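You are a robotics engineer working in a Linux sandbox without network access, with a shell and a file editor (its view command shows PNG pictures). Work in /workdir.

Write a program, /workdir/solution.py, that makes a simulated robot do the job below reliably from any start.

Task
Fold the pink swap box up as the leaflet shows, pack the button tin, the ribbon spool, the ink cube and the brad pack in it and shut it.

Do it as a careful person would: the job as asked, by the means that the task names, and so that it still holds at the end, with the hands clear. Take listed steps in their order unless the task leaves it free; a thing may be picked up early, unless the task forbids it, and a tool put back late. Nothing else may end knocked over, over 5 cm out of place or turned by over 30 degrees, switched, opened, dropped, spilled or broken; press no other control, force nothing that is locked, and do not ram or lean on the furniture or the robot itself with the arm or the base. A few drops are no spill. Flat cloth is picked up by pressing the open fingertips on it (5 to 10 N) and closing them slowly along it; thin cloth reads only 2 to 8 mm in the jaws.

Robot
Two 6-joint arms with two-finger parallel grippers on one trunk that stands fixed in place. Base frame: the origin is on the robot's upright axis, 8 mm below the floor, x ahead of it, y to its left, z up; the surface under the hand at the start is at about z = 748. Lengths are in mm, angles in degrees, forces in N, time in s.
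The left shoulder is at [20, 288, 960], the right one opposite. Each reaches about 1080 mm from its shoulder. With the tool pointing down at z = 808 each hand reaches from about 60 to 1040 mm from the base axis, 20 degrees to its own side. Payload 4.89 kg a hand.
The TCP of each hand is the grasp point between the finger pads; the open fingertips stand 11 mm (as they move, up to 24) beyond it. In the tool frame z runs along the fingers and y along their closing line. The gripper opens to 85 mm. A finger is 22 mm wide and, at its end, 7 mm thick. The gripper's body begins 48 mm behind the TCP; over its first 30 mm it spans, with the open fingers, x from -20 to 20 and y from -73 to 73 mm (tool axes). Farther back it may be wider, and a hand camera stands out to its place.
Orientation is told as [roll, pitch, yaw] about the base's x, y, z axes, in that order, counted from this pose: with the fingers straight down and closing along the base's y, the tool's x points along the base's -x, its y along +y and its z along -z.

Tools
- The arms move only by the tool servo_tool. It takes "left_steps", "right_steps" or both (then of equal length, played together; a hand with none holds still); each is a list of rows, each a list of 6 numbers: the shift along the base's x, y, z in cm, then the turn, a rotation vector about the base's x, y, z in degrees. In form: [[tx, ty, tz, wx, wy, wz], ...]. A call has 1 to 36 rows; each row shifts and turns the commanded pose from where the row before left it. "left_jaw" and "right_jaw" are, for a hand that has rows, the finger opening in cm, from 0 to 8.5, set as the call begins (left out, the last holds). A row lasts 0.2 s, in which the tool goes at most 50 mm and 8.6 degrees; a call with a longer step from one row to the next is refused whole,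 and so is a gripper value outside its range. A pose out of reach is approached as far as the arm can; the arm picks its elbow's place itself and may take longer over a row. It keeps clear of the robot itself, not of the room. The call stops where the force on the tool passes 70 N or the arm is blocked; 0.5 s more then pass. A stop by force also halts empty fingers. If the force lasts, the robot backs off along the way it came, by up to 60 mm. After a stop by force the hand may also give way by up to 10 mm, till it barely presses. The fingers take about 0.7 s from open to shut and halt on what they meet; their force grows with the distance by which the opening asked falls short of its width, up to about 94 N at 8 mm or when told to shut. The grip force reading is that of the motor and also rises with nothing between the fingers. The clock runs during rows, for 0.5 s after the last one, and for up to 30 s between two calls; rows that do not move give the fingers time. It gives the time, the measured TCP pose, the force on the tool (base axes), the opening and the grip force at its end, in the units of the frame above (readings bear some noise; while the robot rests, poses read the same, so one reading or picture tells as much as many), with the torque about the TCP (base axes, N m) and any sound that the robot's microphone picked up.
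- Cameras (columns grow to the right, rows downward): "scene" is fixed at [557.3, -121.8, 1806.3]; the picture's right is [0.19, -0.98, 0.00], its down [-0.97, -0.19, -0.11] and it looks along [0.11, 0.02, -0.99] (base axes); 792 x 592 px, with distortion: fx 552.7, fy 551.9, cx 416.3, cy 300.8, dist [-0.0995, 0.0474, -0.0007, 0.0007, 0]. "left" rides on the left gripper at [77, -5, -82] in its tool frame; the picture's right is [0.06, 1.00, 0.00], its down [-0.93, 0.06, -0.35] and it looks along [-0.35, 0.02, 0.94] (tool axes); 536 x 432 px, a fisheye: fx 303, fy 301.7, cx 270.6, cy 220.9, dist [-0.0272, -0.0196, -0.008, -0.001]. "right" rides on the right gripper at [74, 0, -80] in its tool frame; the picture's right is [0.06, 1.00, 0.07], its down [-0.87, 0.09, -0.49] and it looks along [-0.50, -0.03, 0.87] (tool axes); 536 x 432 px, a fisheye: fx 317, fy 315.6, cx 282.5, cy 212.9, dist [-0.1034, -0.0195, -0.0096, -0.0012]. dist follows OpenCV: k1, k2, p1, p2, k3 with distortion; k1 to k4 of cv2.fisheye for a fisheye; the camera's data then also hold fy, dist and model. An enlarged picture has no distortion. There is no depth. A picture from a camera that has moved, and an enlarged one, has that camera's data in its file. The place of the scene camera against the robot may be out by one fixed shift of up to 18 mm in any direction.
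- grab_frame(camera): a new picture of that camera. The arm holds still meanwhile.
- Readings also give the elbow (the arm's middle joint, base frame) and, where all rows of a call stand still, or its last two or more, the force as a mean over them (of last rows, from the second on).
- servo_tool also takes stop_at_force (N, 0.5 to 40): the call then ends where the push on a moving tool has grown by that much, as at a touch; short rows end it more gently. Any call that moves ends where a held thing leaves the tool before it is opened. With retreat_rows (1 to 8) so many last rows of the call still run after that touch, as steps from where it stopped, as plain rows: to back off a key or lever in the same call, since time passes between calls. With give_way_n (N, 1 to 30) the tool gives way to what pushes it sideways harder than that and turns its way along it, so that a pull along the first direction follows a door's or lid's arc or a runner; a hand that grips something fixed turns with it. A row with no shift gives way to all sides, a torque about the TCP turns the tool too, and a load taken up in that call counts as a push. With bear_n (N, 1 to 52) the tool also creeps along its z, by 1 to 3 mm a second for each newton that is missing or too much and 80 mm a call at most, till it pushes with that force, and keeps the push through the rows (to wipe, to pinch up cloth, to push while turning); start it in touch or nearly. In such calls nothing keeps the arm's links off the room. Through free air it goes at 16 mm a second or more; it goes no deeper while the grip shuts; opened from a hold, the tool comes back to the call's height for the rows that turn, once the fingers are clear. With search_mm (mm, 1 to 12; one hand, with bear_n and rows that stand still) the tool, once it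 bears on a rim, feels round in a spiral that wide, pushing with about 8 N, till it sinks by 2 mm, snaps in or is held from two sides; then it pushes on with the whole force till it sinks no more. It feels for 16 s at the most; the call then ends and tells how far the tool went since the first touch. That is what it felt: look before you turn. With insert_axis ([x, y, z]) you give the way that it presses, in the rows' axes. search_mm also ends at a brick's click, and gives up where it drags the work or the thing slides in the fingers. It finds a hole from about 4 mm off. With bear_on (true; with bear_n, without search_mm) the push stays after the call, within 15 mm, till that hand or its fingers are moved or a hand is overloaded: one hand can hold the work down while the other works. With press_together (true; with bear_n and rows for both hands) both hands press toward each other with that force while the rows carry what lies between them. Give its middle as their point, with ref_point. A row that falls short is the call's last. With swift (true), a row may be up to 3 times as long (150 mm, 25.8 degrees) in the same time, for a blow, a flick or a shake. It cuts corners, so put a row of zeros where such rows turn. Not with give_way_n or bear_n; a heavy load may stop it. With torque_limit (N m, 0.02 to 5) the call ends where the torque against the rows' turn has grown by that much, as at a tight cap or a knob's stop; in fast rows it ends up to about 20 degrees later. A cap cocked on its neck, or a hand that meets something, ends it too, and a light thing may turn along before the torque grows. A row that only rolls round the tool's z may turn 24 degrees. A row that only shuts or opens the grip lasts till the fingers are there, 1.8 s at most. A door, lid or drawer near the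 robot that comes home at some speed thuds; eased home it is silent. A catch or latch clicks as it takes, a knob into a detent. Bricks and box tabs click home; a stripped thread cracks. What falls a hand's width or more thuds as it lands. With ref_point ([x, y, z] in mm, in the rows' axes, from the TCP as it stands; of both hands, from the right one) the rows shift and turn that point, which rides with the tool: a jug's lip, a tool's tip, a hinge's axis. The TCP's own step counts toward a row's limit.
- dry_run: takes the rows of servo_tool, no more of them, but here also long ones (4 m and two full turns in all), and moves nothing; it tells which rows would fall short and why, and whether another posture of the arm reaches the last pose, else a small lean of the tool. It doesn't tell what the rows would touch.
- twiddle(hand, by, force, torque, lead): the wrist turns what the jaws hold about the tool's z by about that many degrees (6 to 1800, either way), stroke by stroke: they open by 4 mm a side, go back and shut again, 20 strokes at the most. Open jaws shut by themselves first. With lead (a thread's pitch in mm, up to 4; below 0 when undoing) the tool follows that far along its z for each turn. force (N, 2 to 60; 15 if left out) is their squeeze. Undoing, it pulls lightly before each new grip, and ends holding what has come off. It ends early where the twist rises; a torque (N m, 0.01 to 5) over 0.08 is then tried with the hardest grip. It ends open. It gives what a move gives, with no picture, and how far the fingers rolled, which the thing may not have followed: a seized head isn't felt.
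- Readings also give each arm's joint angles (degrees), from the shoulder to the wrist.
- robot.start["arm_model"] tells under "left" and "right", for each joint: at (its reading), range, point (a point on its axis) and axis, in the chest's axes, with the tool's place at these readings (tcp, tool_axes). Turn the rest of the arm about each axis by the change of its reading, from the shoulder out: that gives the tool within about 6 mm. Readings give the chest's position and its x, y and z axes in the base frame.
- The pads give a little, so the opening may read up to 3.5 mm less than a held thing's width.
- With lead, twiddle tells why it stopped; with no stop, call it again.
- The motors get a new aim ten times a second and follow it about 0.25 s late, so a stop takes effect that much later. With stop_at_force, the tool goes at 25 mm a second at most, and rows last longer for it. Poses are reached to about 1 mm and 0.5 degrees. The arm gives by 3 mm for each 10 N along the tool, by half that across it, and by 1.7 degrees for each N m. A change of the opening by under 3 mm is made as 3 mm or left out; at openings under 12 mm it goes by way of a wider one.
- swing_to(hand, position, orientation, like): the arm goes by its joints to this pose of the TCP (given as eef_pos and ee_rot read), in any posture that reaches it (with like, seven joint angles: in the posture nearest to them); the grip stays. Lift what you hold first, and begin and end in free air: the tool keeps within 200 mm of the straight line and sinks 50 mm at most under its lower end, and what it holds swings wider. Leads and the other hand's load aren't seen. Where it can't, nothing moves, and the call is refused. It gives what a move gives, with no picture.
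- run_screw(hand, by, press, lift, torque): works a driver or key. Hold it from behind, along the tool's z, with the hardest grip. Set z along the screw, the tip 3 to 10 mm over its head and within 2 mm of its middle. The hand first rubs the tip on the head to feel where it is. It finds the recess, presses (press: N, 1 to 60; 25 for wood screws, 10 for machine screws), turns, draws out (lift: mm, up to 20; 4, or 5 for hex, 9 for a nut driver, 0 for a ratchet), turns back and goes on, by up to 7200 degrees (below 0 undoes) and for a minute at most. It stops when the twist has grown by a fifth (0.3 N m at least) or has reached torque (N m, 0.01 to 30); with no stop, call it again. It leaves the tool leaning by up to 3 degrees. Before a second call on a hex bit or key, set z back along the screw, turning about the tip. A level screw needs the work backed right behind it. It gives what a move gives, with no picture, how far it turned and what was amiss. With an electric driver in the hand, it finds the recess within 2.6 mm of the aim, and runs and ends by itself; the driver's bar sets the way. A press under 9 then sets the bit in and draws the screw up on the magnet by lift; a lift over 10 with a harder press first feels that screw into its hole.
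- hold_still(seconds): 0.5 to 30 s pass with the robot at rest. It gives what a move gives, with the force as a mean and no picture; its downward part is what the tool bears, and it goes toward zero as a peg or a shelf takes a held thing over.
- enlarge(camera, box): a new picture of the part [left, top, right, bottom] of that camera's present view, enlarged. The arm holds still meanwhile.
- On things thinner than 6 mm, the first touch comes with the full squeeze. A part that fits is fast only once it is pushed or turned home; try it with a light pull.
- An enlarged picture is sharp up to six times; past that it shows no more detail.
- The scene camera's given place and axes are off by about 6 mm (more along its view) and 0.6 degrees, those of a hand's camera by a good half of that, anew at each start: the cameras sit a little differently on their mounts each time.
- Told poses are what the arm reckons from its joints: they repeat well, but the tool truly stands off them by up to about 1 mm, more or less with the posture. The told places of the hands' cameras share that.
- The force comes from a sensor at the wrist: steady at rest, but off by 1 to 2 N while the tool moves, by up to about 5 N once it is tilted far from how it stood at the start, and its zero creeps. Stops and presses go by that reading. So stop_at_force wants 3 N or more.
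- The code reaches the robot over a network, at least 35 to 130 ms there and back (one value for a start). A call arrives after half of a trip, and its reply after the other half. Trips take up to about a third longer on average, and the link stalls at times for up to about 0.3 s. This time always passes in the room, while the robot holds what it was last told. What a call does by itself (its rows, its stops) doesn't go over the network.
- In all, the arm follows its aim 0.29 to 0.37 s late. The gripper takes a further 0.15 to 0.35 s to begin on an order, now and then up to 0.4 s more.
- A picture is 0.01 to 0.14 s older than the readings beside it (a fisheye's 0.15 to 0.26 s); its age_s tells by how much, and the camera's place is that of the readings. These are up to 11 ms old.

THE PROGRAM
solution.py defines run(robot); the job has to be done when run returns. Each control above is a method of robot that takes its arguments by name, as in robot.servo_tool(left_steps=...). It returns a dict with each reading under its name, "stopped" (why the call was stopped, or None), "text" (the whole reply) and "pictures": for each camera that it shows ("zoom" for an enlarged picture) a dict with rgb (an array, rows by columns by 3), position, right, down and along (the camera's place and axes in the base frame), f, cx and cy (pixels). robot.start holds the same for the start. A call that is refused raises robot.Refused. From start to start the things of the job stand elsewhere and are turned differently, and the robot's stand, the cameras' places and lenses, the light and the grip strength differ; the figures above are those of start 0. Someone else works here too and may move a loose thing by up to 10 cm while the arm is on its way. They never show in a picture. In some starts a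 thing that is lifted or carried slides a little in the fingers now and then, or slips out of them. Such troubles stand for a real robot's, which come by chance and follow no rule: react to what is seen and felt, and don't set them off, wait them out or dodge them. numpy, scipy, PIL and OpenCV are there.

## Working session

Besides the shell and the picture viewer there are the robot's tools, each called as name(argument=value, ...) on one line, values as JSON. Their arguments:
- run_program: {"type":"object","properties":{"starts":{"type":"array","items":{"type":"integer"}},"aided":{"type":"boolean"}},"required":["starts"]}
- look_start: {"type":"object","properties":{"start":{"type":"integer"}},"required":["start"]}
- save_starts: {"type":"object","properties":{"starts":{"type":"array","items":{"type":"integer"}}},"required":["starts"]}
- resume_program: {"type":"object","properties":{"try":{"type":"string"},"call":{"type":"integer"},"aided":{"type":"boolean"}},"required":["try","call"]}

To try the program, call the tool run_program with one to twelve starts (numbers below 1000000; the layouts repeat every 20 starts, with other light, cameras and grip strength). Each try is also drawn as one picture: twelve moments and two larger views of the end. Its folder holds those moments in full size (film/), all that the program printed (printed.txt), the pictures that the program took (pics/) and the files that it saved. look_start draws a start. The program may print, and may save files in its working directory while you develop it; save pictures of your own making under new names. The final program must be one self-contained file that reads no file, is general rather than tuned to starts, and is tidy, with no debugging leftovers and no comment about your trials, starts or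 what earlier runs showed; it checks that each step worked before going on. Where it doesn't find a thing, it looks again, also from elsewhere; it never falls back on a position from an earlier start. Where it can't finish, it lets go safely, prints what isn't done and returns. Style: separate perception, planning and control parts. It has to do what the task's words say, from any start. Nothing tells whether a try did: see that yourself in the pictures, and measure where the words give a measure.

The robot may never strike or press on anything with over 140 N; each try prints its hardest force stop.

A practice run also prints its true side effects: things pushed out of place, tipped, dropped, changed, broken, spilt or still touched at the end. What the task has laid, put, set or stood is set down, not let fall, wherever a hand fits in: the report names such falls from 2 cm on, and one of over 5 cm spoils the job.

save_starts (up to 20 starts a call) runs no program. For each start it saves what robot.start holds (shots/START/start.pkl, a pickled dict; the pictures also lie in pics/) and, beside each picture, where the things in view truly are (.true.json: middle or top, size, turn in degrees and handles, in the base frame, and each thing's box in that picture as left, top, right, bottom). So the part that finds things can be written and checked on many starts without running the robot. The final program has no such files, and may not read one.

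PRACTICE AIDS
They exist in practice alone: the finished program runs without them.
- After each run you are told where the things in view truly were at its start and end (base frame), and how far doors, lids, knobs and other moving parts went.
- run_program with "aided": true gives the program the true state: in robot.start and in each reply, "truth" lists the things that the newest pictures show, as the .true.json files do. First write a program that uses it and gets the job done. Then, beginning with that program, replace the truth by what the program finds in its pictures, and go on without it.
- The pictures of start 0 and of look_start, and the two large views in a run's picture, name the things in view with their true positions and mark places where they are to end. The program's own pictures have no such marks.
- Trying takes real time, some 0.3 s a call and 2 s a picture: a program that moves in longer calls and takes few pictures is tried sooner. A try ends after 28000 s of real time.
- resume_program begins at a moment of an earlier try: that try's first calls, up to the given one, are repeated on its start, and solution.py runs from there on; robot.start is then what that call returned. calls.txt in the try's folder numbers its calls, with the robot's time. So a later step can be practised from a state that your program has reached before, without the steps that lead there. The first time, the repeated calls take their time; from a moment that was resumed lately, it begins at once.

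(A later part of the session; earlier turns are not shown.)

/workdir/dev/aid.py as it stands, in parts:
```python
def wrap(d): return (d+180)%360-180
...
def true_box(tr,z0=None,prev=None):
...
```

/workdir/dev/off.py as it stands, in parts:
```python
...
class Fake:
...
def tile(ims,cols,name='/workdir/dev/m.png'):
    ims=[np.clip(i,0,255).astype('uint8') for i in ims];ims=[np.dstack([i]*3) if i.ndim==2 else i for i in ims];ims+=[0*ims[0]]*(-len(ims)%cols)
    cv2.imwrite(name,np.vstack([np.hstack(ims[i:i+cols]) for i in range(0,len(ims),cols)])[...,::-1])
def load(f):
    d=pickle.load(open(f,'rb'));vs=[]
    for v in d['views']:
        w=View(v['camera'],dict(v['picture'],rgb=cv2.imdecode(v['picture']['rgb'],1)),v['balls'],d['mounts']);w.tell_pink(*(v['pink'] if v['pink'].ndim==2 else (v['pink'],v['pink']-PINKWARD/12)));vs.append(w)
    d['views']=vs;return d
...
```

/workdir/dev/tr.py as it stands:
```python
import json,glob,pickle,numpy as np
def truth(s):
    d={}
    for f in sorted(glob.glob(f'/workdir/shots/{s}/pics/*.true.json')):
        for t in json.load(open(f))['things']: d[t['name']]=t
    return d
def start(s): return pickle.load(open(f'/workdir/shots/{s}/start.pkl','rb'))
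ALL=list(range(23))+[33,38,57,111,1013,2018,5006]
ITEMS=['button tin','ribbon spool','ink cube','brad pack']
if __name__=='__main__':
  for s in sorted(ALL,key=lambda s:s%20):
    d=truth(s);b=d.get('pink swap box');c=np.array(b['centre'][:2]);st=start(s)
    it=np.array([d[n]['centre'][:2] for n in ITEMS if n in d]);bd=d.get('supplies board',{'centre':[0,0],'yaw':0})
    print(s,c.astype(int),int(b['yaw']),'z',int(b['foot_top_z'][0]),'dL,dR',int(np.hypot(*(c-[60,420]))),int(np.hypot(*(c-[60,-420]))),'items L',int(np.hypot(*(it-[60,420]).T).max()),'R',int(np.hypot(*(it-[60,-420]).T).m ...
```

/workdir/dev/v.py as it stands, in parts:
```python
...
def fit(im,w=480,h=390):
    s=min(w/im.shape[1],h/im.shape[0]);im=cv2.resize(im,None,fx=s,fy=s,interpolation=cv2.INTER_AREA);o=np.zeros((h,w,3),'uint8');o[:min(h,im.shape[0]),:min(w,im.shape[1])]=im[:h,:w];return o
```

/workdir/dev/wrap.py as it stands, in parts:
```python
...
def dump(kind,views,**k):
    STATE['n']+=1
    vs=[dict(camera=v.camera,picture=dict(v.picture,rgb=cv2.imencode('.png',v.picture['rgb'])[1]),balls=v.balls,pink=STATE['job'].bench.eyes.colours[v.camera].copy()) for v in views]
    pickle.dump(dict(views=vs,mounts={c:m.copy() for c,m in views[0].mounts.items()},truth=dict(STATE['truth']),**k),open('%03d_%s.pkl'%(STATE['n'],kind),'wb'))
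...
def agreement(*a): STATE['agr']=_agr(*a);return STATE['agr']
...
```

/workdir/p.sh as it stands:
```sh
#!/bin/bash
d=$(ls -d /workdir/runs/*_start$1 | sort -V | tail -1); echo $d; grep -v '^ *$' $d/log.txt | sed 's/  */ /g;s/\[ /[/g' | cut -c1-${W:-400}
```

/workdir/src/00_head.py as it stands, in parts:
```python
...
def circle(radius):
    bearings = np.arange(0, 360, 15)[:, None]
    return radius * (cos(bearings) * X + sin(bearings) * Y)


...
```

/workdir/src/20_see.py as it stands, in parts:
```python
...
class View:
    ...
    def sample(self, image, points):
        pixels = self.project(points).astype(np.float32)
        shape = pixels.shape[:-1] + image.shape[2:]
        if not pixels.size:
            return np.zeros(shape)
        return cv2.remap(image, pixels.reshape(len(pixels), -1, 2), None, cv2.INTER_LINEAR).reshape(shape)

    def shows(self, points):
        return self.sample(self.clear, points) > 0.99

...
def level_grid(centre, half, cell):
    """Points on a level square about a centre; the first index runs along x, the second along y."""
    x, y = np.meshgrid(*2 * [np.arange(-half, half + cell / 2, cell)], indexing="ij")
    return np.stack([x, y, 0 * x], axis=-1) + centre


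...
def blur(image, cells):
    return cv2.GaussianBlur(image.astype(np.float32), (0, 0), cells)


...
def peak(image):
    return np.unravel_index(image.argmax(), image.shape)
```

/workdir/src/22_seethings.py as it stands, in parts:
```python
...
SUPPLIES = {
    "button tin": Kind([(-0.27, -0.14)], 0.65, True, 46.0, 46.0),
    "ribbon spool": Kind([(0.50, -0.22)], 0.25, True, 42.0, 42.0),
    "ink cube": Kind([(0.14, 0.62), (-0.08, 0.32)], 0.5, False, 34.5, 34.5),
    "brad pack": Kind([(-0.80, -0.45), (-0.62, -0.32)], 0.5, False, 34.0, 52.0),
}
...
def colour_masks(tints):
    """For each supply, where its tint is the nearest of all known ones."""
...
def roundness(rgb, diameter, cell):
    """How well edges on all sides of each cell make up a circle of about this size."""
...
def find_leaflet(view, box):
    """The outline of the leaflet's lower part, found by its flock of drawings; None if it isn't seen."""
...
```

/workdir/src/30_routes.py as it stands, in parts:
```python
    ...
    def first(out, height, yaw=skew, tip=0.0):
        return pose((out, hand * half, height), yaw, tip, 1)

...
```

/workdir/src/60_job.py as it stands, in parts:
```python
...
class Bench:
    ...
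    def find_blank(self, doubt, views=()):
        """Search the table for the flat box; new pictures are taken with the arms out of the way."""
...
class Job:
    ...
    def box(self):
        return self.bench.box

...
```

```bash
cd /workdir && cat dev/t_items.py; cat dev/off.py; cat dev/v.py | head -60; W=900 ./p.sh 102 | sed -n '/shape_lid t/,$p' | cut -c1-600
```

```text
exec(open('/workdir/dev/off.py').read())
from multiprocessing import Pool
def one(f):
    d=load(f);v=d['views'][0];out=[]
    for n,kind in SUPPLIES.items():
        t=d['truth'].get(n)
        if not t or n!=d['name']: continue
        c=np.array(t['centre'],float)+(0,0,9.7*kind.round);g=level_grid(c,0.375*kind.width,1.0)
        if not v.shows(level_grid(c,kind.length/2+2,4.)).all(): continue
        T=blur(v.sample(v.chroma,g),1.0)-v.pink;own=colour_masks(T)[n].mean()
        G=level_grid(c,260,2.0);M=colour_masks(blur(v.sample(v.chroma,G),.5)-v.pink)[n]
        seen=ndimage.minimum_filter(v.shows(G)&(G[...,0]>STAND_FRONT),int(kind.length/2),mode='constant')
        sh=ndimage.uniform_filter(M.astype('f4'),int(.375*kind.width))*seen*(np.linalg.norm(G-c,axis=-1)>50)
        i=find_item(v,n,np.array([*c[:2],d['centre'][2]]),100)
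        out.append((n,v.camera=='scene',f[5:-9],own,sh.max(),None if i is None else np.linalg.norm((i.place-c)[:2]),np.median(T,axis=(0,1))))
    return out
F=sorted(glob.glob('runs/0[5-9]*/*_item.pkl'));R=sum(Pool(2).map(one,F),[]);print(len(F),len(R))
for n in SUPPLIES:
    for sc in (True,False):
        r=sorted([x for x in R if x[0]==n and x[1]==sc],key=lambda x:x[3])
        print(n,'scene' if sc else 'hand',len(r),'own',[(x[2],round(float(x[3]),2)) for x in r[:2]],'med %.2f'%r[len(r)//2][3],'other',[(x[2],round(float(x[4]),2)) for x in sorted(r,key=lambda x:-x[4])[:2]],'err max %.1f'%max(x[5] or 0 for x in r),'missed',[x[2] for x in r if x[5] is None][:6])
import sys,glob,os;sys.path.insert(0,'/workdir/dev')
for f in sorted(glob.glob('/workdir/src/*.py'))+['/workdir/dev/aid.py']: exec(compile(open(f).read(),f,'exec'))
import tr
class Fake:
    def __init__(s,st): s.start=st
def start_views(n):
    st=tr.start(n);rig=Rig(Fake(st));m={c:np.zeros(6) for c in st['pictures']}
    return [View(c,p,rig.balls(),m) for c,p in st['pictures'].items()],true_box(list(tr.truth(n).values())),rig
def tile(ims,cols,name='/workdir/dev/m.png'):
    ims=[np.clip(i,0,255).astype('uint8') for i in ims];ims=[np.dstack([i]*3) if i.ndim==2 else i for i in ims];ims+=[0*ims[0]]*(-len(ims)%cols)
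    cv2.imwrite(name,np.vstack([np.hstack(ims[i:i+cols]) for i in range(0,len(ims),cols)])[...,::-1])
def load(f):
    d=pickle.load(open(f,'rb'));vs=[]
    for v in d['views']:
        w=View(v['camera'],dict(v['picture'],rgb=cv2.imdecode(v['picture']['rgb'],1)),v['balls'],d['mounts']);w.tell_pink(*(v['pink'] if v['pink'].ndim==2 else (v['pink'],v['pink']-PINKWARD/12)));vs.append(w)
    d['views']=vs;return d
def state(f,n):
    S=pickle.load(open('/workdir/runs/'+f+'.pkl','rb'));job=Job(Fake(tr.start(n)));b=job.bench
    b.box=Box(*S['place']).folded(S['folds']);b.leaflet=S['leaflet'];b.items={i[0]:Item(*i) for i in S['items']};b.board=S['outlines'][-1][0]
    job.planner.furnish(b.box,b.leaflet,b.board,S['ground']);return job
exec(open('/workdir/dev/off.py').read())
def draw(v,b,col=(0,255,0),im=None,names=PANELS):
    im=v.picture['rgb'].copy() if im is None else im
    for n in names:
        P=carry(b.sheet(n),np.pad(along_outline(PANELS[n].outline,10),((0,0),(0,1))))
        cv2.polylines(im,[np.clip(v.project(P),-3000,3000).astype(np.int32)],True,col,1)
    return im
def getl(f):
    d=load('/workdir/runs/'+f+'_look.pkl');b=Box(*d['place']).folded(d['folds'])
    t=true_box(list(d['truth'].values()),None,b) if d['truth'] else None
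    return d,b,t
def fit(im,w=480,h=390):
    s=min(w/im.shape[1],h/im.shape[0]);im=cv2.resize(im,None,fx=s,fy=s,interpolation=cv2.INTER_AREA);o=np.zeros((h,w,3),'uint8');o[:min(h,im.shape[0]),:min(w,im.shape[1])]=im[:h,:w];return o
# shape_lid t=387 c217 spin l lw 38 30 spin l rw 36 -105 spin l f 35 -15 gl 1.0 0.94 stage 39 press r 33N l: [-1 0 2] tow -0.4mm -1N grip 16N dwell 4N 32N f=-3 bw=82
 L19 0.85 bw=61 l=29 lw=-1
 spin l lw 38 30 l: [0 1 0] r: [-3 6 -2] l: [0 0 0] BLOCKED stopped in row 12 (right hand): the force on the tool changed by as much as was asked; the commanded pose now lies on the row's line, as far along as the tool got
 L20 moved [30. -107. 9.] err [3.1 1.9 0.4 0.3] 0.89 bw=38 l=15 lw=46
# shape_lid 1 t=458 c249 spin l lw 39 0 spin l rw 36 -90 spin l f 35 0 gl 1.2 0.85 stage 39 press r 34N l: [-1 0 0] tow 0.2mm -5N grip 16N dwell 5N 35N l=10 bw=82
 L21 moved [0. 4. 0.] 0.86 bw=68 l=22 lw=-6(-51) rw=-3
 spin l lw 39 0 l: [0 0 0] dwell 3N 3N lw=167 r: [1 4 -2] 
 L22 0.90 lw=99 rw=-1
 spin l rw 36 -90 l: [0 0 0] r: [3 4 -2] 
 STOP@285 None ['left hand out of reach, approached as far as the arm can: row 8 (row 8: joint 3 at its end (1 is at the shoulder); short by 20.0 mm and 0.0 degrees)']
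 l: [0 0 0] BLOCKED a pose was out of reach
 STOP@287 None ['left hand out of reach, approached as far as the arm can: row 1 (row 1: joint 3 at its end (1 is at the shoulder); short by 12.0 mm and 0.0 degrees)']
 L23 moved [-99. -16. -1.] 0.93 bw=39 l=15 f=1 rw=46
# shape_lid 2 t=552 c291 spin l rw 35 0 [30. 15.] spin l f 28 -270 [30. 15.] gl 0.4 0.79 stage 39 press r 28N l: [-2 0 1] tow 1.2mm -5N grip 15N dwell 6N 28N f=-2 l=10 bw=82
 L24 err [1.8 2.1 0.4 0. ] 0.84 bw=63 l=26 lw=96 rw=0(-47)
 spin l rw 35 15 [15. 30.] l: [1 0 0] dwell 3N 3N rw=168 lw=98 r: [1 1 -1] 
 L25 err [1. 2.1 0.4 0.4] 0.86 lw=98 rw=99
 spin l f 28 -285 l: [0 -1 2] 
 L26 moved [5. 2. 0.] err [1.9 2.5 0.4 0.4] 0.91 bw=64 l=25
 press r 33N dwell 3N 31N f=117 l=13 bw=12 lw=98 rw=98 l: [0 0 0] 
 L27 err [2.5 1.6 0.4 0. ] 0.89 bw=23 l=16 f=65 rw=97
# pack button tin t=668 c339 I28 but [3. 1.3] lower False 0.9mm g47.5/2N g47.5/4N g47.5/19N g47.5/19N gl 1.4 0.77 g47.5/19N lower True 5.4mm r:leave [0 0 0] I29 but [-1.1 4.1]
# pack ribbon spool t=712 c369 I30 rib [-1. 3.3] lower False -0.3mm g40.7/2N g40.7/5N g40.7/19N g40.7/19N gl 0.6 0.82 g40.7/19N lower True 4.3mm r:leave [1 -1 0] I31 rib [0.4 3.3]
# pack ink cube t=771 c407 I32 ink [2.6 -4.3 0. ] I33 ink [-3.2 -4.4 -0.2] lower False -0.5mm g31.7/2N g31.7/4N g31.7/19N g31.7/19N gl 2.4 0.76 g31.7/19N lower True 4.1mm r:leave [0 0 0] I34 ink [1.5 -3.2 0.1]
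# pack brad pack t=836 c452 I35 bra [0.4 3.8 -0.4] I36 bra [1.4 4.1 0.2] lower False 0.1mm g33.8/1N g33.8/8N g33.8/11N g33.8/11N gl 2.1 0.80 g33.8/11N lower True 4.7mm r:leave [0 1 0] I37 bra [-0.1 4.8 -1.3]
# shut t=886 c487 
 L38 err [3. 0.7 0.4 -0. ] 0.84 
 gl 0.7 0.80 stage 36 l:near+raise [0 3 4] t0 l=55 f=70 l:dive [-1 0 2] t0 bw=42 l=30 lbe=89 rbe=87 l:stand+spread to 28+spread to 57+spread to 85+swing [0 0 2] t0 bw=90 l=59 f=67 lbe=90 rbe=90 r:near+bend [1 -4 2] t0 bw=87 l=66 f=107 lbe=90 rbe=89 r:away [0 0 -1] t0 bw=86 l=80 f=92 lbe=89 rbe=89 l:down [1 -1 1] t0 bw=88 l=92 f=88 lbe=89 rbe=89 r:press [0 0 -1] t0 bw=88 l=94 f=86 lbe=90 rbe=90 l:leave [0 -1 0] t0 l=94 f=85 r:leave [0 0 -1] t0 bw=88 l=94 f=85 lbe=90 rbe=90 dwell 1N 2N f=85 bw=88 l=94
 L39 err [2.2 1.4 0.4 0.2] 0.79 bw=88 l=89(-6) f=65(-20)
real 1058.6137657165527
```

```bash
cd /workdir && python3 - <<'E'
exec(open('/workdir/dev/v.py').read())
ims=[]
for k in (24,25):
    d=load('runs/088_start104/%03d_item.pkl'%k);v=d['views'][0];n=d['name'];kind=SUPPLIES[n]
    t=d['truth'].get(n);c=np.array(t['centre'],float)+(0,0,9.7)
    ims.append(fit(v.picture['rgb']))
    g=level_grid(c,60,1.0);T=blur(v.sample(v.chroma,g),1.0)-v.pink;M=colour_masks(T)[n]
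    sh=ndimage.uniform_filter(M.astype('f4'),31);sc=roundness(v.sample(v.rgb,g),kind.width,1.0)
    print(v.camera,v.pink,'share',sh[60,60],'round',sc[55:66,55:66].max(),'seen',v.shows(g)[35:85,35:85].all(),'tint',np.percentile(T[45:75,45:75].reshape(-1,2),[10,50,90],axis=0))
    ims.append(fit(np.hstack([v.sample(v.rgb,g),np.dstack([M*255]*3)]).astype('uint8')))
tile(ims,2)
E
```

```text
right [0.4 0.1] share 0.026014568 round 0.7618133 seen True tint [[-0.2 -0.3]
 [ 0.2 -0.1]
 [ 0.4  0. ]]
right [0.4 0.1] share 0.13007283 round 0.7806356 seen True tint [[-0.2 -0.3]
 [ 0.1 -0.1]
 [ 0.5  0. ]]
```

View /workdir/dev/m.png

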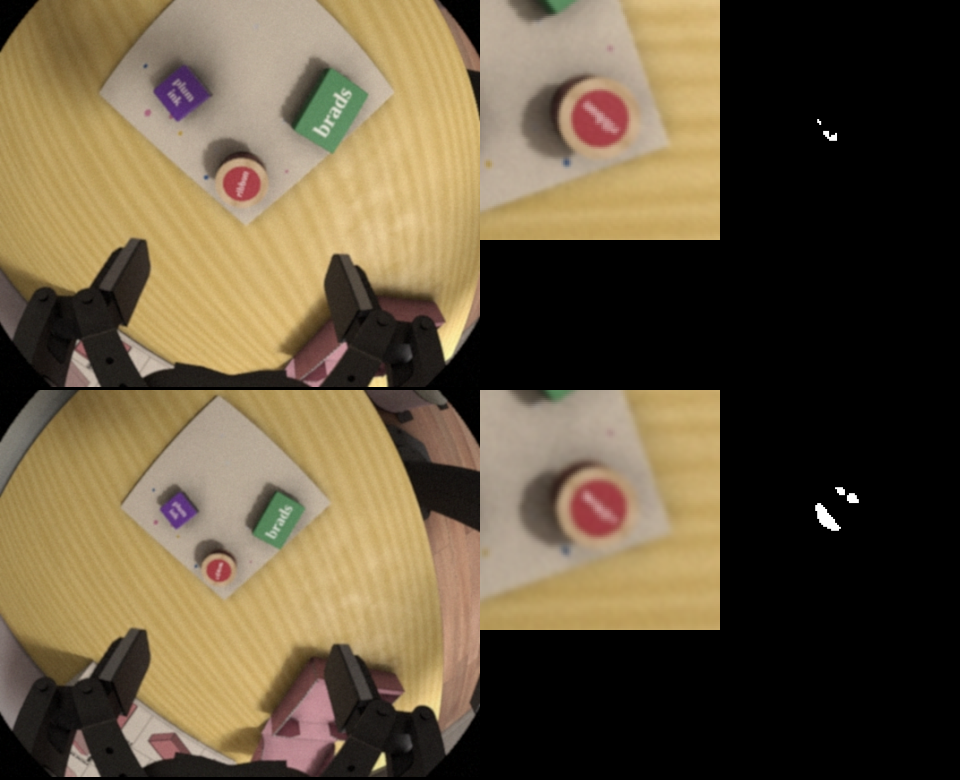

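```bash
cd /workdir && ls shots | sort -n | tr '\n' ' '; cat dev/tr.py; cat src/20_see.py; ls runs/*/*_item.pkl | wc -l; df -h /workdir | tail -1
```

```text
0 1 2 3 4 5 6 7 8 9 10 11 12 13 14 15 16 17 18 19 20 21 22 23 24 25 26 27 28 29 30 31 32 33 34 35 36 37 38 39 41 43 51 54 55 57 58 77 78 97 111 1013 2018 5006 import json,glob,pickle,numpy as np
def truth(s):
    d={}
    for f in sorted(glob.glob(f'/workdir/shots/{s}/pics/*.true.json')):
        for t in json.load(open(f))['things']: d[t['name']]=t
    return d
def start(s): return pickle.load(open(f'/workdir/shots/{s}/start.pkl','rb'))
ALL=list(range(23))+[33,38,57,111,1013,2018,5006]
ITEMS=['button tin','ribbon spool','ink cube','brad pack']
if __name__=='__main__':
  for s in sorted(ALL,key=lambda s:s%20):
    d=truth(s);b=d.get('pink swap box');c=np.array(b['centre'][:2]);st=start(s)
    it=np.array([d[n]['centre'][:2] for n in ITEMS if n in d]);bd=d.get('supplies board',{'centre':[0,0],'yaw':0})
    print(s,c.astype(int),int(b['yaw']),'z',int(b['foot_top_z'][0]),'dL,dR',int(np.hypot(*(c-[60,420]))),int(np.hypot(*(c-[60,-420]))),'items L',int(np.hypot(*(it-[60,420]).T).max()),'R',int(np.hypot(*(it-[60,-420]).T).min()),int(np.hypot(*(it-[60,-420]).T).max()),'board',[int(v) for v in bd['centre'][:2]],int(bd['yaw']),'cam',np.array(st['pictures']['scene']['position']).astype(int))
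# ======================================================================================
# Perception: pictures
# ======================================================================================

PINKWARD = np.array([3.0, 1.7], np.float32)


class View:
    """One picture, with the camera's place and the parts of the arms that may hide things."""

    def __init__(self, camera, picture, balls, mounts):
        self.camera, self.picture, self.balls, self.mounts = camera, picture, balls, mounts
        self.rgb = cv2.GaussianBlur(picture["rgb"].astype(np.float32), (0, 0), 0.7)
        self.told = np.eye(4)
        self.told[:3] = np.column_stack([picture[key] for key in ("right", "down", "along", "position")])
        self.clear = self.unmasked()
        self.chroma, self.pink, self.pinkness = chroma(self.rgb), None, None

    @property
    def pose(self):
        """The told pose, put right by what has been found out about this camera's mount."""
        error = self.mounts[self.camera].reshape(2, 3)
        move, spin = error @ self.told[:3, :3] if self.camera == "scene" else error
        return self.told @ shift(*move) @ turn(spin)

    def project(self, points):
        x, y, z = np.moveaxis(carry(inverse(self.pose), points), -1, 0)
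        lens, spread = self.picture, np.maximum(np.hypot(x, y), 1e-9)
        k = np.zeros(5) if lens.get("dist") is None else lens["dist"]
        angle = np.arctan2(spread, z)
        if lens.get("model") == "fisheye":
            scale = np.where(angle < 1.1, angle * np.polyval([*k[3::-1], 1], angle ** 2), 9) / spread
            u, v = x * scale, y * scale
        else:
            x, y = (np.tan(np.minimum(angle, 1.2)) / spread * part for part in (x, y))
            square = x * x + y * y
            scale = np.polyval([k[4], k[1], k[0], 1], np.minimum(square, 1.3))
            u = x * scale + 2 * k[2] * x * y + k[3] * (square + 2 * x * x)
            v = y * scale + 2 * k[3] * x * y + k[2] * (square + 2 * y * y)
        return np.stack([lens["f"] * u + lens["cx"], (lens.get("fy") or lens["f"]) * v + lens["cy"]], axis=-1)

    def unmasked(self):
        """1 where the picture shows the room, 0 where it shows the robot or the lens's dark rim."""
        clear = np.ones(self.rgb.shape[:2], np.float32)
        if self.picture.get("model") == "fisheye":
            rim = self.project(carry(self.pose, circle(sin(54)) + cos(54) * Z))
            clear = cv2.fillPoly(0 * clear, [rim.astype(np.int32)], 1.0)
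        eye = self.pose[:3, 3]
        for centre, radius in zip(*self.balls):
            sight = unit(centre - eye)
            if np.linalg.norm(centre - eye) > 2 * radius and sight @ self.pose[:3, 2] > 0.3:
                side = unit(np.cross(sight, self.pose[:3, 0]))
                rim = self.project(centre + circle(radius + 3) @ [side, np.cross(sight, side), sight])
                cv2.fillPoly(clear, [np.clip(rim, -5000, 5000).astype(np.int32)], 0.0)
        return clear

    def sample(self, image, points):
        pixels = self.project(points).astype(np.float32)
        shape = pixels.shape[:-1] + image.shape[2:]
        if not pixels.size:
            return np.zeros(shape)
        return cv2.remap(image, pixels.reshape(len(pixels), -1, 2), None, cv2.INTER_LINEAR).reshape(shape)

    def shows(self, points):
        return self.sample(self.clear, points) > 0.99

    def tell_pink(self, pink, table):
        """Scale the colours from 0, for grey and for the table, to 1 for the card."""
        tint, contrast = self.chroma - pink, pink - table
        pinkness = 1 + np.minimum(tint @ PINKWARD, tint @ contrast / max(contrast @ contrast, 0.15 ** 2))
        self.pink, self.pinkness = pink, np.clip(pinkness, 0, 1).astype(np.float32)

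    def cast(self, points, height):
        """Where the lines of sight through the points meet a level plane."""
        eye = self.pose[:3, 3]
        return eye + (points - eye) * (height - eye[2]) / np.minimum(points[..., 2:] - eye[2], -20)


def level_grid(centre, half, cell):
    """Points on a level square about a centre; the first index runs along x, the second along y."""
    x, y = np.meshgrid(*2 * [np.arange(-half, half + cell / 2, cell)], indexing="ij")
    return np.stack([x, y, 0 * x], axis=-1) + centre


def chroma(rgb):
    """Redness and blueness, which hardly change with the brightness."""
    logs = np.log(rgb + 6)
    return np.stack([logs[..., 0] - logs[..., 1], logs[..., 2] - logs[..., 1]], axis=-1)


def blur(image, cells):
    return cv2.GaussianBlur(image.astype(np.float32), (0, 0), cells)


def correlate(image, kernel):
    return cv2.filter2D(image.astype(np.float32), -1, kernel.astype(np.float32),
                        borderType=cv2.BORDER_CONSTANT)


def peak(image):
    return np.unravel_index(image.argmax(), image.shape)


877
/dev/vda        252G  9.0G   73G  12% /
```

save_starts(starts=[200,201,202,203,204,205,206,207,208,209,210,211,212,213,214,215,216,217,218,219])

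```text
shots/200: start.pkl, pics/000_scene.true.json, pics/000_right.true.json, pics/000_left.true.json
shots/201: start.pkl, pics/000_scene.true.json, pics/000_right.true.json, pics/000_left.true.json
shots/202: start.pkl, pics/000_scene.true.json, pics/000_right.true.json, pics/000_left.true.json
shots/203: start.pkl, pics/000_scene.true.json, pics/000_right.true.json, pics/000_left.true.json
shots/204: start.pkl, pics/000_scene.true.json, pics/000_right.true.json, pics/000_left.true.json
shots/205: start.pkl, pics/000_scene.true.json, pics/000_right.true.json, pics/000_left.true.json
shots/206: start.pkl, pics/000_scene.true.json, pics/000_right.true.json, pics/000_left.true.json
shots/207: start.pkl, pics/000_scene.true.json, pics/000_right.true.json, pics/000_left.true.json
shots/208: start.pkl, pics/000_scene.true.json, pics/000_right.true.json, pics/000_left.true.json
shots/209: start.pkl, pics/000_scene.true.json, pics/000_right.true.json, pics/000_left.true.json
shots/210: start.pkl, pics/000_scene.true.json, pics/000_right.true.json, pics/000_left.true.json
shots/211: start.pkl, pics/000_scene.true.json, pics/000_right.true.json, pics/000_left.true.json
shots/212: start.pkl, pics/000_scene.true.json, pics/000_right.true.json, pics/000_left.true.json
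shots/213: start.pkl, pics/000_scene.true.json, pics/000_right.true.json, pics/000_left.true.json
shots/214: start.pkl, pics/000_scene.true.json, pics/000_right.true.json, pics/000_left.true.json
shots/215: start.pkl, pics/000_scene.true.json, pics/000_right.true.json, pics/000_left.true.json
shots/216: start.pkl, pics/000_scene.true.json, pics/000_right.true.json, pics/000_left.true.json
shots/217: start.pkl, pics/000_scene.true.json, pics/000_right.true.json, pics/000_left.true.json
shots/218: start.pkl, pics/000_scene.true.json, pics/000_right.true.json, pics/000_left.true.json
shots/219: start.pkl, pics/000_scene.true.json, pics/000_right.true.json, pics/000_left.true.json
```

save_starts(starts=[220,221,222,223,224,225,226,227,228,229,230,231,232,233,234,235,236,237,238,239])

```text
shots/220: start.pkl, pics/000_scene.true.json, pics/000_right.true.json, pics/000_left.true.json
shots/221: start.pkl, pics/000_scene.true.json, pics/000_right.true.json, pics/000_left.true.json
shots/222: start.pkl, pics/000_scene.true.json, pics/000_right.true.json, pics/000_left.true.json
shots/223: start.pkl, pics/000_scene.true.json, pics/000_right.true.json, pics/000_left.true.json
shots/224: start.pkl, pics/000_scene.true.json, pics/000_right.true.json, pics/000_left.true.json
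shots/225: start.pkl, pics/000_scene.true.json, pics/000_right.true.json, pics/000_left.true.json
shots/226: start.pkl, pics/000_scene.true.json, pics/000_right.true.json, pics/000_left.true.json
shots/227: start.pkl, pics/000_scene.true.json, pics/000_right.true.json, pics/000_left.true.json
shots/228: start.pkl, pics/000_scene.true.json, pics/000_right.true.json, pics/000_left.true.json
shots/229: start.pkl, pics/000_scene.true.json, pics/000_right.true.json, pics/000_left.true.json
shots/230: start.pkl, pics/000_scene.true.json, pics/000_right.true.json, pics/000_left.true.json
shots/231: start.pkl, pics/000_scene.true.json, pics/000_right.true.json, pics/000_left.true.json
shots/232: start.pkl, pics/000_scene.true.json, pics/000_right.true.json, pics/000_left.true.json
shots/233: start.pkl, pics/000_scene.true.json, pics/000_right.true.json, pics/000_left.true.json
shots/234: start.pkl, pics/000_scene.true.json, pics/000_right.true.json, pics/000_left.true.json
shots/235: start.pkl, pics/000_scene.true.json, pics/000_right.true.json, pics/000_left.true.json
shots/236: start.pkl, pics/000_scene.true.json, pics/000_right.true.json, pics/000_left.true.json
shots/237: start.pkl, pics/000_scene.true.json, pics/000_right.true.json, pics/000_left.true.json
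shots/238: start.pkl, pics/000_scene.true.json, pics/000_right.true.json, pics/000_left.true.json
shots/239: start.pkl, pics/000_scene.true.json, pics/000_right.true.json, pics/000_left.true.json
```

save_starts(starts=[240,241,242,243,244,245,246,247,248,249,250,251,252,253,254,255,256,257,258,259])

```text
shots/240: start.pkl, pics/000_scene.true.json, pics/000_right.true.json, pics/000_left.true.json
shots/241: start.pkl, pics/000_scene.true.json, pics/000_right.true.json, pics/000_left.true.json
shots/242: start.pkl, pics/000_scene.true.json, pics/000_right.true.json, pics/000_left.true.json
shots/243: start.pkl, pics/000_scene.true.json, pics/000_right.true.json, pics/000_left.true.json
shots/244: start.pkl, pics/000_scene.true.json, pics/000_right.true.json, pics/000_left.true.json
shots/245: start.pkl, pics/000_scene.true.json, pics/000_right.true.json, pics/000_left.true.json
shots/246: start.pkl, pics/000_scene.true.json, pics/000_right.true.json, pics/000_left.true.json
shots/247: start.pkl, pics/000_scene.true.json, pics/000_right.true.json, pics/000_left.true.json
shots/248: start.pkl, pics/000_scene.true.json, pics/000_right.true.json, pics/000_left.true.json
shots/249: start.pkl, pics/000_scene.true.json, pics/000_right.true.json, pics/000_left.true.json
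shots/250: start.pkl, pics/000_scene.true.json, pics/000_right.true.json, pics/000_left.true.json
shots/251: start.pkl, pics/000_scene.true.json, pics/000_right.true.json, pics/000_left.true.json
shots/252: start.pkl, pics/000_scene.true.json, pics/000_right.true.json, pics/000_left.true.json
shots/253: start.pkl, pics/000_scene.true.json, pics/000_right.true.json, pics/000_left.true.json
shots/254: start.pkl, pics/000_scene.true.json, pics/000_right.true.json, pics/000_left.true.json
shots/255: start.pkl, pics/000_scene.true.json, pics/000_right.true.json, pics/000_left.true.json
shots/256: start.pkl, pics/000_scene.true.json, pics/000_right.true.json, pics/000_left.true.json
shots/257: start.pkl, pics/000_scene.true.json, pics/000_right.true.json, pics/000_left.true.json
shots/258: start.pkl, pics/000_scene.true.json, pics/000_right.true.json, pics/000_left.true.json
shots/259: start.pkl, pics/000_scene.true.json, pics/000_right.true.json, pics/000_left.true.json
```

```bash
cd /workdir && cat dev/t_all.py; cat src/21_seebox.py
```

```text
exec(open('/workdir/dev/off.py').read())
from multiprocessing import Pool
def one(n):
    job=Job(Fake(tr.start(n)));b=job.bench;t=true_box(list(tr.truth(n).values()))
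    try: b.find_blank(10.0,list(b.eyes.first.values()))
    except Exception as e: return n,None
    v=b.eyes.first['scene'];L=find_leaflet(v,b.box);T=tr.truth(n);its=[Item(k,np.array([*T[k]['centre'][:2],b.table+6]),T[k]['yaw']) for k in SUPPLIES if k in T]
    G=find_table(v,b.box,(L,find_board(v,b.box,its))) if L is not None and its else None
    ar=lambda o:0 if o is None else round(cv2.contourArea(o.astype('f4'))/1000)
    return n,(round(agreement(b.box,list(b.eyes.first.values())),2),ar(L),ar(G))
R=dict(Pool(2).map(one,sorted(int(os.path.basename(d)) for d in glob.glob('shots/*'))));pickle.dump(R,open(sys.argv[1],'wb'))
if sys.argv[2:]:
    O=pickle.load(open(sys.argv[2],'rb'))
    for n in R:
        if not R[n] or not O[n] or (abs(np.subtract(R[n],O[n]))>(.06,8,15)).any(): print(n,np.array(O[n]).tolist(),np.array(R[n]).tolist())
print('agr min',min(r[0] for r in R.values() if r),'no leaflet',[n for n,r in R.items() if not r or not r[1]])
# ======================================================================================
# Perception: the box
# ======================================================================================
# The card's faces are pink and its cut edges grey, so the model is fitted to the lines
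# along which pink ends.

SURE = 0.55
Rim = namedtuple("Rim", "flat outward cut")
Marks = namedtuple("Marks", "panel flat place across along")


def panel_rim(name, stride=8.0):
    corners = at_height(PANELS[name].outline)
    flat, outward = [], []
    for start, end in zip(corners, np.roll(corners, -1, axis=0)):
        count = int(np.linalg.norm(end - start) / stride)
        flat += [start + (end - start) * (k + 0.5) / count for k in range(count)]
        outward += [np.cross(unit(end - start), Z)] * count
    flat, outward = np.array(flat), np.array(outward)
    joined = [other for other in PANELS if other == PANELS[name].parent or name == PANELS[other].parent]
    crease = np.any([on_panel(other, flat + outward) for other in joined], axis=0)
    return Rim(flat + outward * crease[:, None], outward, ~crease)


RIMS = {name: panel_rim(name) for name in PANELS}


def family(names):
    """The panels and all that hang on them."""
    children = [name for name in PANELS if PANELS[name].parent in names and name not in names]
    return family([*names, *children]) if children else list(names)


def first_hit(sheets, eye, points):
    """How far behind each point its line of sight first meets card; infinite if it meets none."""
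    depth = np.full(len(points), np.inf)
    for name, sheet in sheets.items():
        start, ends = carry(inverse(sheet), eye), carry(inverse(sheet), points)
        part = start[2] / (start[2] - ends[:, 2] + 1e-9)
        hit = on_panel(name, start + part[:, None] * (ends - start)) & (part > 0)
        depth = np.where(hit, np.minimum(depth, part), depth)
    return (depth - 1) * np.linalg.norm(points - eye, axis=1)


def rim_marks(sheets, eye):
    """Marks round the faces that a camera sees, and how wide the cut edge beside each looks."""
    parts = []
    for name, sheet in sheets.items():
        rim = RIMS[name]
        flat = rim.flat + Z * CARD / 2 * np.sign((eye - sheet[:3, 3]) @ sheet[:3, 2])
        place, outward = carry(sheet, flat), rim.outward @ sheet[:3, :3].T
        sight, along = unit(place - eye), np.cross(sheet[:3, 2], outward)
        across = unit(np.cross(along, sight))
        face = (across * outward).sum(axis=1, keepdims=True)
        edge = -CARD * rim.cut * (sight * outward).sum(axis=1)
        panel = np.full(len(flat), list(PANELS).index(name))
        columns = panel, flat, place, across * np.sign(face), along, edge
        parts.append([column[np.abs(face[:, 0]) > 0.1] for column in columns])
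    *columns, edge = map(np.concatenate, zip(*parts))
    return Marks(*columns), edge


def visible_marks(box, view, names):
    """The marks of these panels which nothing hides and beyond which no pink follows."""
    sheets, eye = {name: box.sheet(name) for name in PANELS}, view.pose[:3, 3]
    marks, edge = rim_marks({name: sheets[name] for name in names}, eye)
    inner, outer = marks.place - 2.5 * marks.across, marks.place + 4 * marks.across
    within, beyond = first_hit(sheets, eye, np.vstack([inner, outer])).reshape(2, -1)
    keep = (within > -8) & (np.isinf(beyond) | (beyond > 0) & (edge > 1.5))
    keep &= view.shows(inner) & view.shows(outer)
    return Marks(*(column[keep] for column in marks))


def edge_offsets(view, marks, reach):
    """How far from each mark the pink ends, and how plainly."""
    offsets = np.arange(-reach - 2, reach + 2.1, 0.5)
    probes = (marks.place[:, None, None] + offsets[:, None] * marks.across[:, None, None]
              + np.array([-3, -1, 1, 3])[:, None, None] * marks.along[:, None, None])
    profile = view.sample(view.pinkness, probes).mean(axis=1)
    fall = -8 * ndimage.gaussian_filter1d(profile, 2.0, order=1, mode="nearest")
    best = (fall * np.exp(-0.5 * (offsets / reach) ** 2))[:, 1:-1].argmax(axis=1)
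    before, top, after = (fall[np.arange(len(best)), best + k] for k in range(3))
    fraction = np.clip(0.5 * (after - before) / np.maximum(2 * top - before - after, 1e-6), -2, 2)
    return offsets[best + 1] + 0.5 * fraction, top


class BoxFit:
    """Fits the box's place and folds, and on request the cameras' mounts, to some views."""

    def __init__(self, box, views, folds=(), names=PANELS, height=0.05, mounts=()):
        self.box, self.views, self.names = box.moved(), views, names
        self.folds, self.cameras = list(folds), list(mounts)
        loose = {"scene": [8.0, 8.0, 10.0, 0.6, 0.6, 0.6]}
        self.slack = np.hstack([[50, 50, height, 20], [10] * len(folds)]
                               + [loose.get(camera, [3.5] * 3 + [0.35] * 3) for camera in self.cameras])
        known = [box.place, [box.folds[name] for name in folds]]
        self.values = np.hstack(known + [views[0].mounts[camera] for camera in self.cameras])
        self.prior = np.hstack(known + [np.zeros(6)] * len(self.cameras))

    def apply(self, values):
        self.box.place, folds, mounts = np.split(values, [4, 4 + len(self.folds)])
        self.box.folds.update(zip(self.folds, folds))
        self.views[0].mounts.update(zip(self.cameras, mounts.reshape(-1, 6)))

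    def misses(self, values, matches):
        self.apply(values)
        sheets = np.array([self.box.sheet(name) for name in PANELS])
        misses = []
        for view, marks, target, normal in matches:
            sheet = sheets[marks.panel]
            place = np.einsum("kij,kj->ki", sheet[:, :3, :3], marks.flat) + sheet[:, :3, 3]
            misses.append(((view.project(place) - target) * normal).sum(axis=1))
        return np.concatenate(misses)

    def step(self, reach):
        matches, plain = [], []
        for view in self.views:
            marks = visible_marks(self.box, view, self.names)
            offset, fall = edge_offsets(view, marks, reach)
            pixel = view.project(marks.place)
            normal = view.project(marks.place + marks.across) - pixel
            matches.append((view, marks, pixel + offset[:, None] * normal,
                            normal / (normal ** 2).sum(axis=1, keepdims=True)))
            plain.append(np.clip(4 * fall - 0.5, 0, 1))
        miss = self.misses(self.values, matches)
        slopes = np.array([self.misses(self.values + nudge, matches) - miss
                           for nudge in 0.01 * np.eye(len(self.values))]) / 0.01
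        weighted = slopes * np.concatenate(plain) / (1 + (3 * miss / reach) ** 2) / 4
        self.values = self.values - np.linalg.solve(
            weighted @ slopes.T + np.diag(self.slack ** -2.0),
            weighted @ miss + (self.values - self.prior) / self.slack ** 2)
        self.apply(self.values)

    def run(self, reaches=(8, 5, 3, 3)):
        for reach in reaches:
            self.step(reach)
        return self.box


def agreement(box, views, names=PANELS):
    """The share of these panels' rims at which the pictures show the pink to end."""
    found = [edge_offsets(view, visible_marks(box, view, names), 4) for view in views]
    offset, fall = map(np.concatenate, zip(*found))
    return ((np.abs(offset) < 2.5) & (fall > 0.15)).sum() / (len(fall) + 3)


def rim_scores(sheets, view, probe):
    """For each shape that some panels may take, how plainly the pink ends at their rims."""
    scores = 0.0
    for name, sheet in sheets.items():
        axes, normal = sheet[:, :3, :3].transpose(0, 2, 1), sheet[:, None, :3, 2]
        middle, outward = RIMS[name].flat @ axes + sheet[:, None, :3, 3], RIMS[name].outward @ axes
        sight = middle - view.pose[:3, 3]
        side = -np.sign((sight * normal).sum(axis=-1, keepdims=True))
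        across = side * unit(np.cross(sight, np.cross(normal, outward)))
        place = middle + side * normal * CARD / 2
        inner, outer = place - (probe + 0.5) * across, place + probe * across
        fall = view.sample(view.pinkness, inner) - view.sample(view.pinkness, outer)
        scores += (fall * view.shows(place)).sum(axis=1)
    return scores


def cover_scores(box, sheets, view, shrink=4):
    """For each shape that some panels may take, the area of pink less other colours that they add."""
    def outlines(name, sheet):
        rim = at_height(along_outline(PANELS[name].outline, 60.0))
        pixels = view.project(rim @ sheet[:, :3, :3].transpose(0, 2, 1) + sheet[:, None, :3, 3])
        return np.rint(np.clip(pixels, -4000, 4000) / shrink).astype(np.int32)

    def filled(polygons):
        mask = np.zeros(gain.shape, np.float32)
        for polygon in polygons:
            cv2.fillPoly(mask, [polygon], 1.0)
        return mask

    gain = ((2 * view.pinkness - 1) * view.clear)[::shrink, ::shrink]
    gain *= 1 - filled(outlines(name, box.sheet(name)[None])[0] for name in PANELS if name not in sheets)
    cell = shrink * np.linalg.norm(view.pose[:3, 3] - box.place[:3]) / view.picture["f"]
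    shapes = zip(*(outlines(name, sheet) for name, sheet in sheets.items()))
    return cell ** 2 * np.array([np.vdot(gain, filled(polygons)) for polygons in shapes])


def scan_folds(box, views, ranges):
    """Try out all the given fold angles and keep those which agree best with the pictures.

    Where these tell little, the angles that the model has already are preferred.
    """
    names = family(ranges)
    extent = max(sum(PANELS[name].length for name in names if name not in WINGS + EARS), 50)
    probe = max(1.5, extent * np.radians(max(angles.step for angles in ranges.values())) / 2)
    shapes = [box.folded(dict(zip(ranges, angles))) for angles in itertools.product(*ranges.values())]
    sheets = {name: np.array([shape.sheet(name) for shape in shapes]) for name in names}
    scores = sum(rim_scores(sheets, view, probe) + cover_scores(box, sheets, view) / 100 for view in views)
    surprise = [max(abs(shape.folds[name] - box.folds[name]) for name in ranges) / 12 for shape in shapes]
    return shapes[(scores + 3 * np.exp(-np.square(surprise))).argmax()]


def lid_fold(box, views):
    """The fold of a nearly shut lid: that at which all views agree best on where its label is."""
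    label = level_grid(PANEL_POINTS["lid"].mean(axis=0) - CARD / 2 * Z, 64, 1.5)

    def likeness(fold):
        points = carry(box.folded({"lid": fold}).sheet("lid"), label)
        prints = [(view.sample(view.pinkness, points) - 0.5) * view.shows(points) for view in views]
        return sum(np.vdot(*pair) for pair in itertools.combinations(prints, 2))

    return max(range(60, 102), key=likeness)


def search_box(box, views, half, yaws, cell=4.0):
    """Find the box in its present shape anywhere within half of its place."""
    grid = level_grid(box.place[:3], half + 340, cell)
    fields = []
    for view in views:
        slope = np.array(np.gradient(blur(view.sample(view.chroma @ PINKWARD, grid), 1.5)))
        slope *= ndimage.binary_erosion(view.shows(grid), iterations=3) / np.hypot(np.hypot(*slope), 0.1)
        fields.append(-blur(np.gradient(slope[0], axis=0) + np.gradient(slope[1], axis=1), 1.0))
    best = -np.inf, box
    for yaw in yaws:
        shape, score = box.moved(yaw=yaw), 0.0
        for view, field in zip(views, fields):
            shadow = np.zeros((181, 181), np.float32)
            for name, panel in PANELS.items():
                corners = view.cast(carry(shape.sheet(name), at_height(panel.outline)), box.place[2])
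                cells = (corners - box.place[:3])[:, 1::-1] / cell + 90
                cv2.fillPoly(shadow, [np.rint(cells).astype(np.int32)], 1.0)
            score = score + correlate(field, shadow)
        if score.max() > best[0]:
            best = score.max(), shape.moved(*(grid[peak(score)] - box.place[:3])[:2])
    return best[1]


def track_box(box, views, scans=(), settled=()):
    """Bring the model up to date; None if the box is lost.

    The scans give the folds that may have changed much; the settled ones cannot have changed.
    """
    loose = family([name for ranges in scans for name in ranges])
    firm = [name for name in PANELS if name not in loose]
    bent = [name for name in firm if abs(box.folds.get(name, 0)) > 10 and name not in settled]
    found = BoxFit(box, views, bent, firm).run((10, 6, 3))
    if agreement(found, views, firm) < SURE:
        found = BoxFit(search_box(box, views, 140, range(-60, 61, 4)), views, bent, firm).run((10, 6, 3))
        if agreement(found, views, firm) < SURE:
            return None
    for ranges in scans:
        found = scan_folds(found, views, ranges)
    return BoxFit(found, views, bent + [name for name in loose if name not in settled]).run()
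```

```bash
cd /workdir && cat > dev/mk_itemset.py <<'E'
exec(open('/workdir/dev/off.py').read())
from multiprocessing import Pool
os.makedirs('/workdir/itemset',exist_ok=True)
def one(n):
    if os.path.exists('/workdir/itemset/%d.done'%n): return n,'cached'
    job=Job(Fake(tr.start(n)));b=job.bench;T=tr.truth(n);t=true_box(list(T.values()))
    try: b.find_blank(10.0,list(b.eyes.first.values()))
    except Exception as e: return n,'FAIL'
    for c,v in b.eyes.first.items():
        vs=[dict(camera=c,picture=dict(v.picture,rgb=cv2.imencode('.png',v.picture['rgb'])[1]),balls=v.balls,pink=b.eyes.colours[c].copy())]
        learnt=not np.allclose(b.eyes.colours[c][0],(0.3,0.05))
        if learnt: pickle.dump(dict(views=vs,mounts={c:m.copy() for c,m in v.mounts.items()},truth=T,name=None,centre=np.array([0,0,t.place[2]+6])),open('/workdir/itemset/%d_%s_item.pkl'%(n,c),'wb'))
    v=b.eyes.first['scene'];L=find_leaflet(v,b.box)
    open('/workdir/itemset/%d.done'%n,'w')
    return n,(round(agreement(b.box,list(b.eyes.first.values())),2),L is not None,np.abs(wrap(b.box.place-t.place)).max().round(1))
R=dict(Pool(2).map(one,sorted(int(os.path.basename(d)) for d in glob.glob('shots/*'))))
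print([(n,r) for n,r in R.items() if r=='FAIL' or r!='cached' and (r[0]<0.75 or not r[1] or r[2]>8)])
E
export OMP_NUM_THREADS=1 OPENBLAS_NUM_THREADS=1; time python3 dev/mk_itemset.py; ls itemset/*.pkl | wc -l
```

```text
[(58, (np.float64(0.94), True, np.float64(8.5))), (111, (np.float64(0.94), False, np.float64(1.5))), (225, (np.float64(0.97), False, np.float64(2.6)))]
342
real	1m8.323s
user	2m4.393s
sys	0m2.803s
```

```bash
cd /workdir && cat > dev/col.py <<'E'
exec(open('/workdir/dev/off.py').read())
from multiprocessing import Pool
def one(f):
    try: d=load(f)
    except Exception: return []
    v=d['views'][0];out=[]
    for n,kind in SUPPLIES.items():
        t=d['truth'].get(n)
        if not t or d['name'] not in (n,None): continue
        c=np.array(t['centre'],float)+(0,0,9.7)
        if not v.shows(level_grid(c,kind.length/2+2,4.)).all(): continue
        if kind.round:
            G=level_grid(c,45,1.0);sc=roundness(v.sample(v.rgb,G),kind.width,1.0)[33:58,33:58];c=G[33:58,33:58][peak(sc)];r=sc.max()
        else: r=1
        g=level_grid(c,40,1.0)
        out.append(dict(n=n,cam=v.camera,f=f,rgb=v.sample(v.rgb,g).astype('uint8'),chroma=blur(v.sample(v.chroma,g),1.0).astype('f2'),pink=v.pink.copy(),round=r))
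    return out
F=sorted(glob.glob('runs/0[5-9]*/*_item.pkl')+glob.glob('itemset/*.pkl'));R=sum(Pool(2).map(one,F),[]);print(len(F),len(R));pickle.dump(R,open('/tmp/cols.pkl','wb'))
E
export OMP_NUM_THREADS=1 OPENBLAS_NUM_THREADS=1; time python3 dev/col.py; python3 - <<'E'
import pickle,numpy as np,cv2
R=pickle.load(open('/tmp/cols.pkl','rb'))
yy,xx=np.mgrid[-40:41,-40:41];rr=np.hypot(xx,yy)
ims=[]
for rel in (1,0):
    im=np.full((640,640,3),255,'uint8')
    P=lambda t:(int(320+t[0]*280),int(320-t[1]*280))
    for k in np.arange(-1,1.01,.2):
        cv2.line(im,P((k,-1.2)),P((k,1.2)),(225,)*3 if abs(k)>.01 else (0,0,0));cv2.line(im,P((-1.2,k)),P((1.2,k)),(225,)*3 if abs(k)>.01 else (0,0,0))
    for r in R:
        if r['round']<0.3: continue
        T=r['chroma'].astype('f4')-rel*r['pink'];n=r['n'];c=T[rr<12]
        if n=='ribbon spool': t=c[c[:,0]>np.percentile(c[:,0],60)].mean(0);col=(0,0,255);cv2.circle(im,P(np.median(T[(rr>17)&(rr<19)],0)),2,(0,160,255),-1)
        elif n=='ink cube': t=c[c[:,1]>np.percentile(c[:,1],40)].mean(0);col=(200,0,150)
        elif n=='brad pack': t=c[c[:,0]<np.percentile(c[:,0],50)].mean(0);col=(0,160,0)
        else: t=np.median(c,0);col=(90,90,90)
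        cv2.circle(im,P(t),2,col,-1 if r['cam']=='scene' else 1)
        if not rel: cv2.circle(im,P(r['pink']),1,(255,150,255),-1)
    if rel:
        for t in [(0.0, 0.0), (0.22, 0.04), (-0.14, -0.27), (-0.15, -0.45), (0.05, -0.35),(-0.27, -0.14),(0.50, -0.22),(0.14, 0.62), (-0.08, 0.32),(-0.80, -0.45), (-0.62, -0.32)]: cv2.drawMarker(im,P(t),(255,0,0),cv2.MARKER_CROSS,14,2)
    ims.append(im)
cv2.imwrite('/workdir/dev/m.png',np.hstack(ims))
E
```

```text
1175 1781
real	0m52.339s
user	1m34.542s
sys	0m1.672s
```

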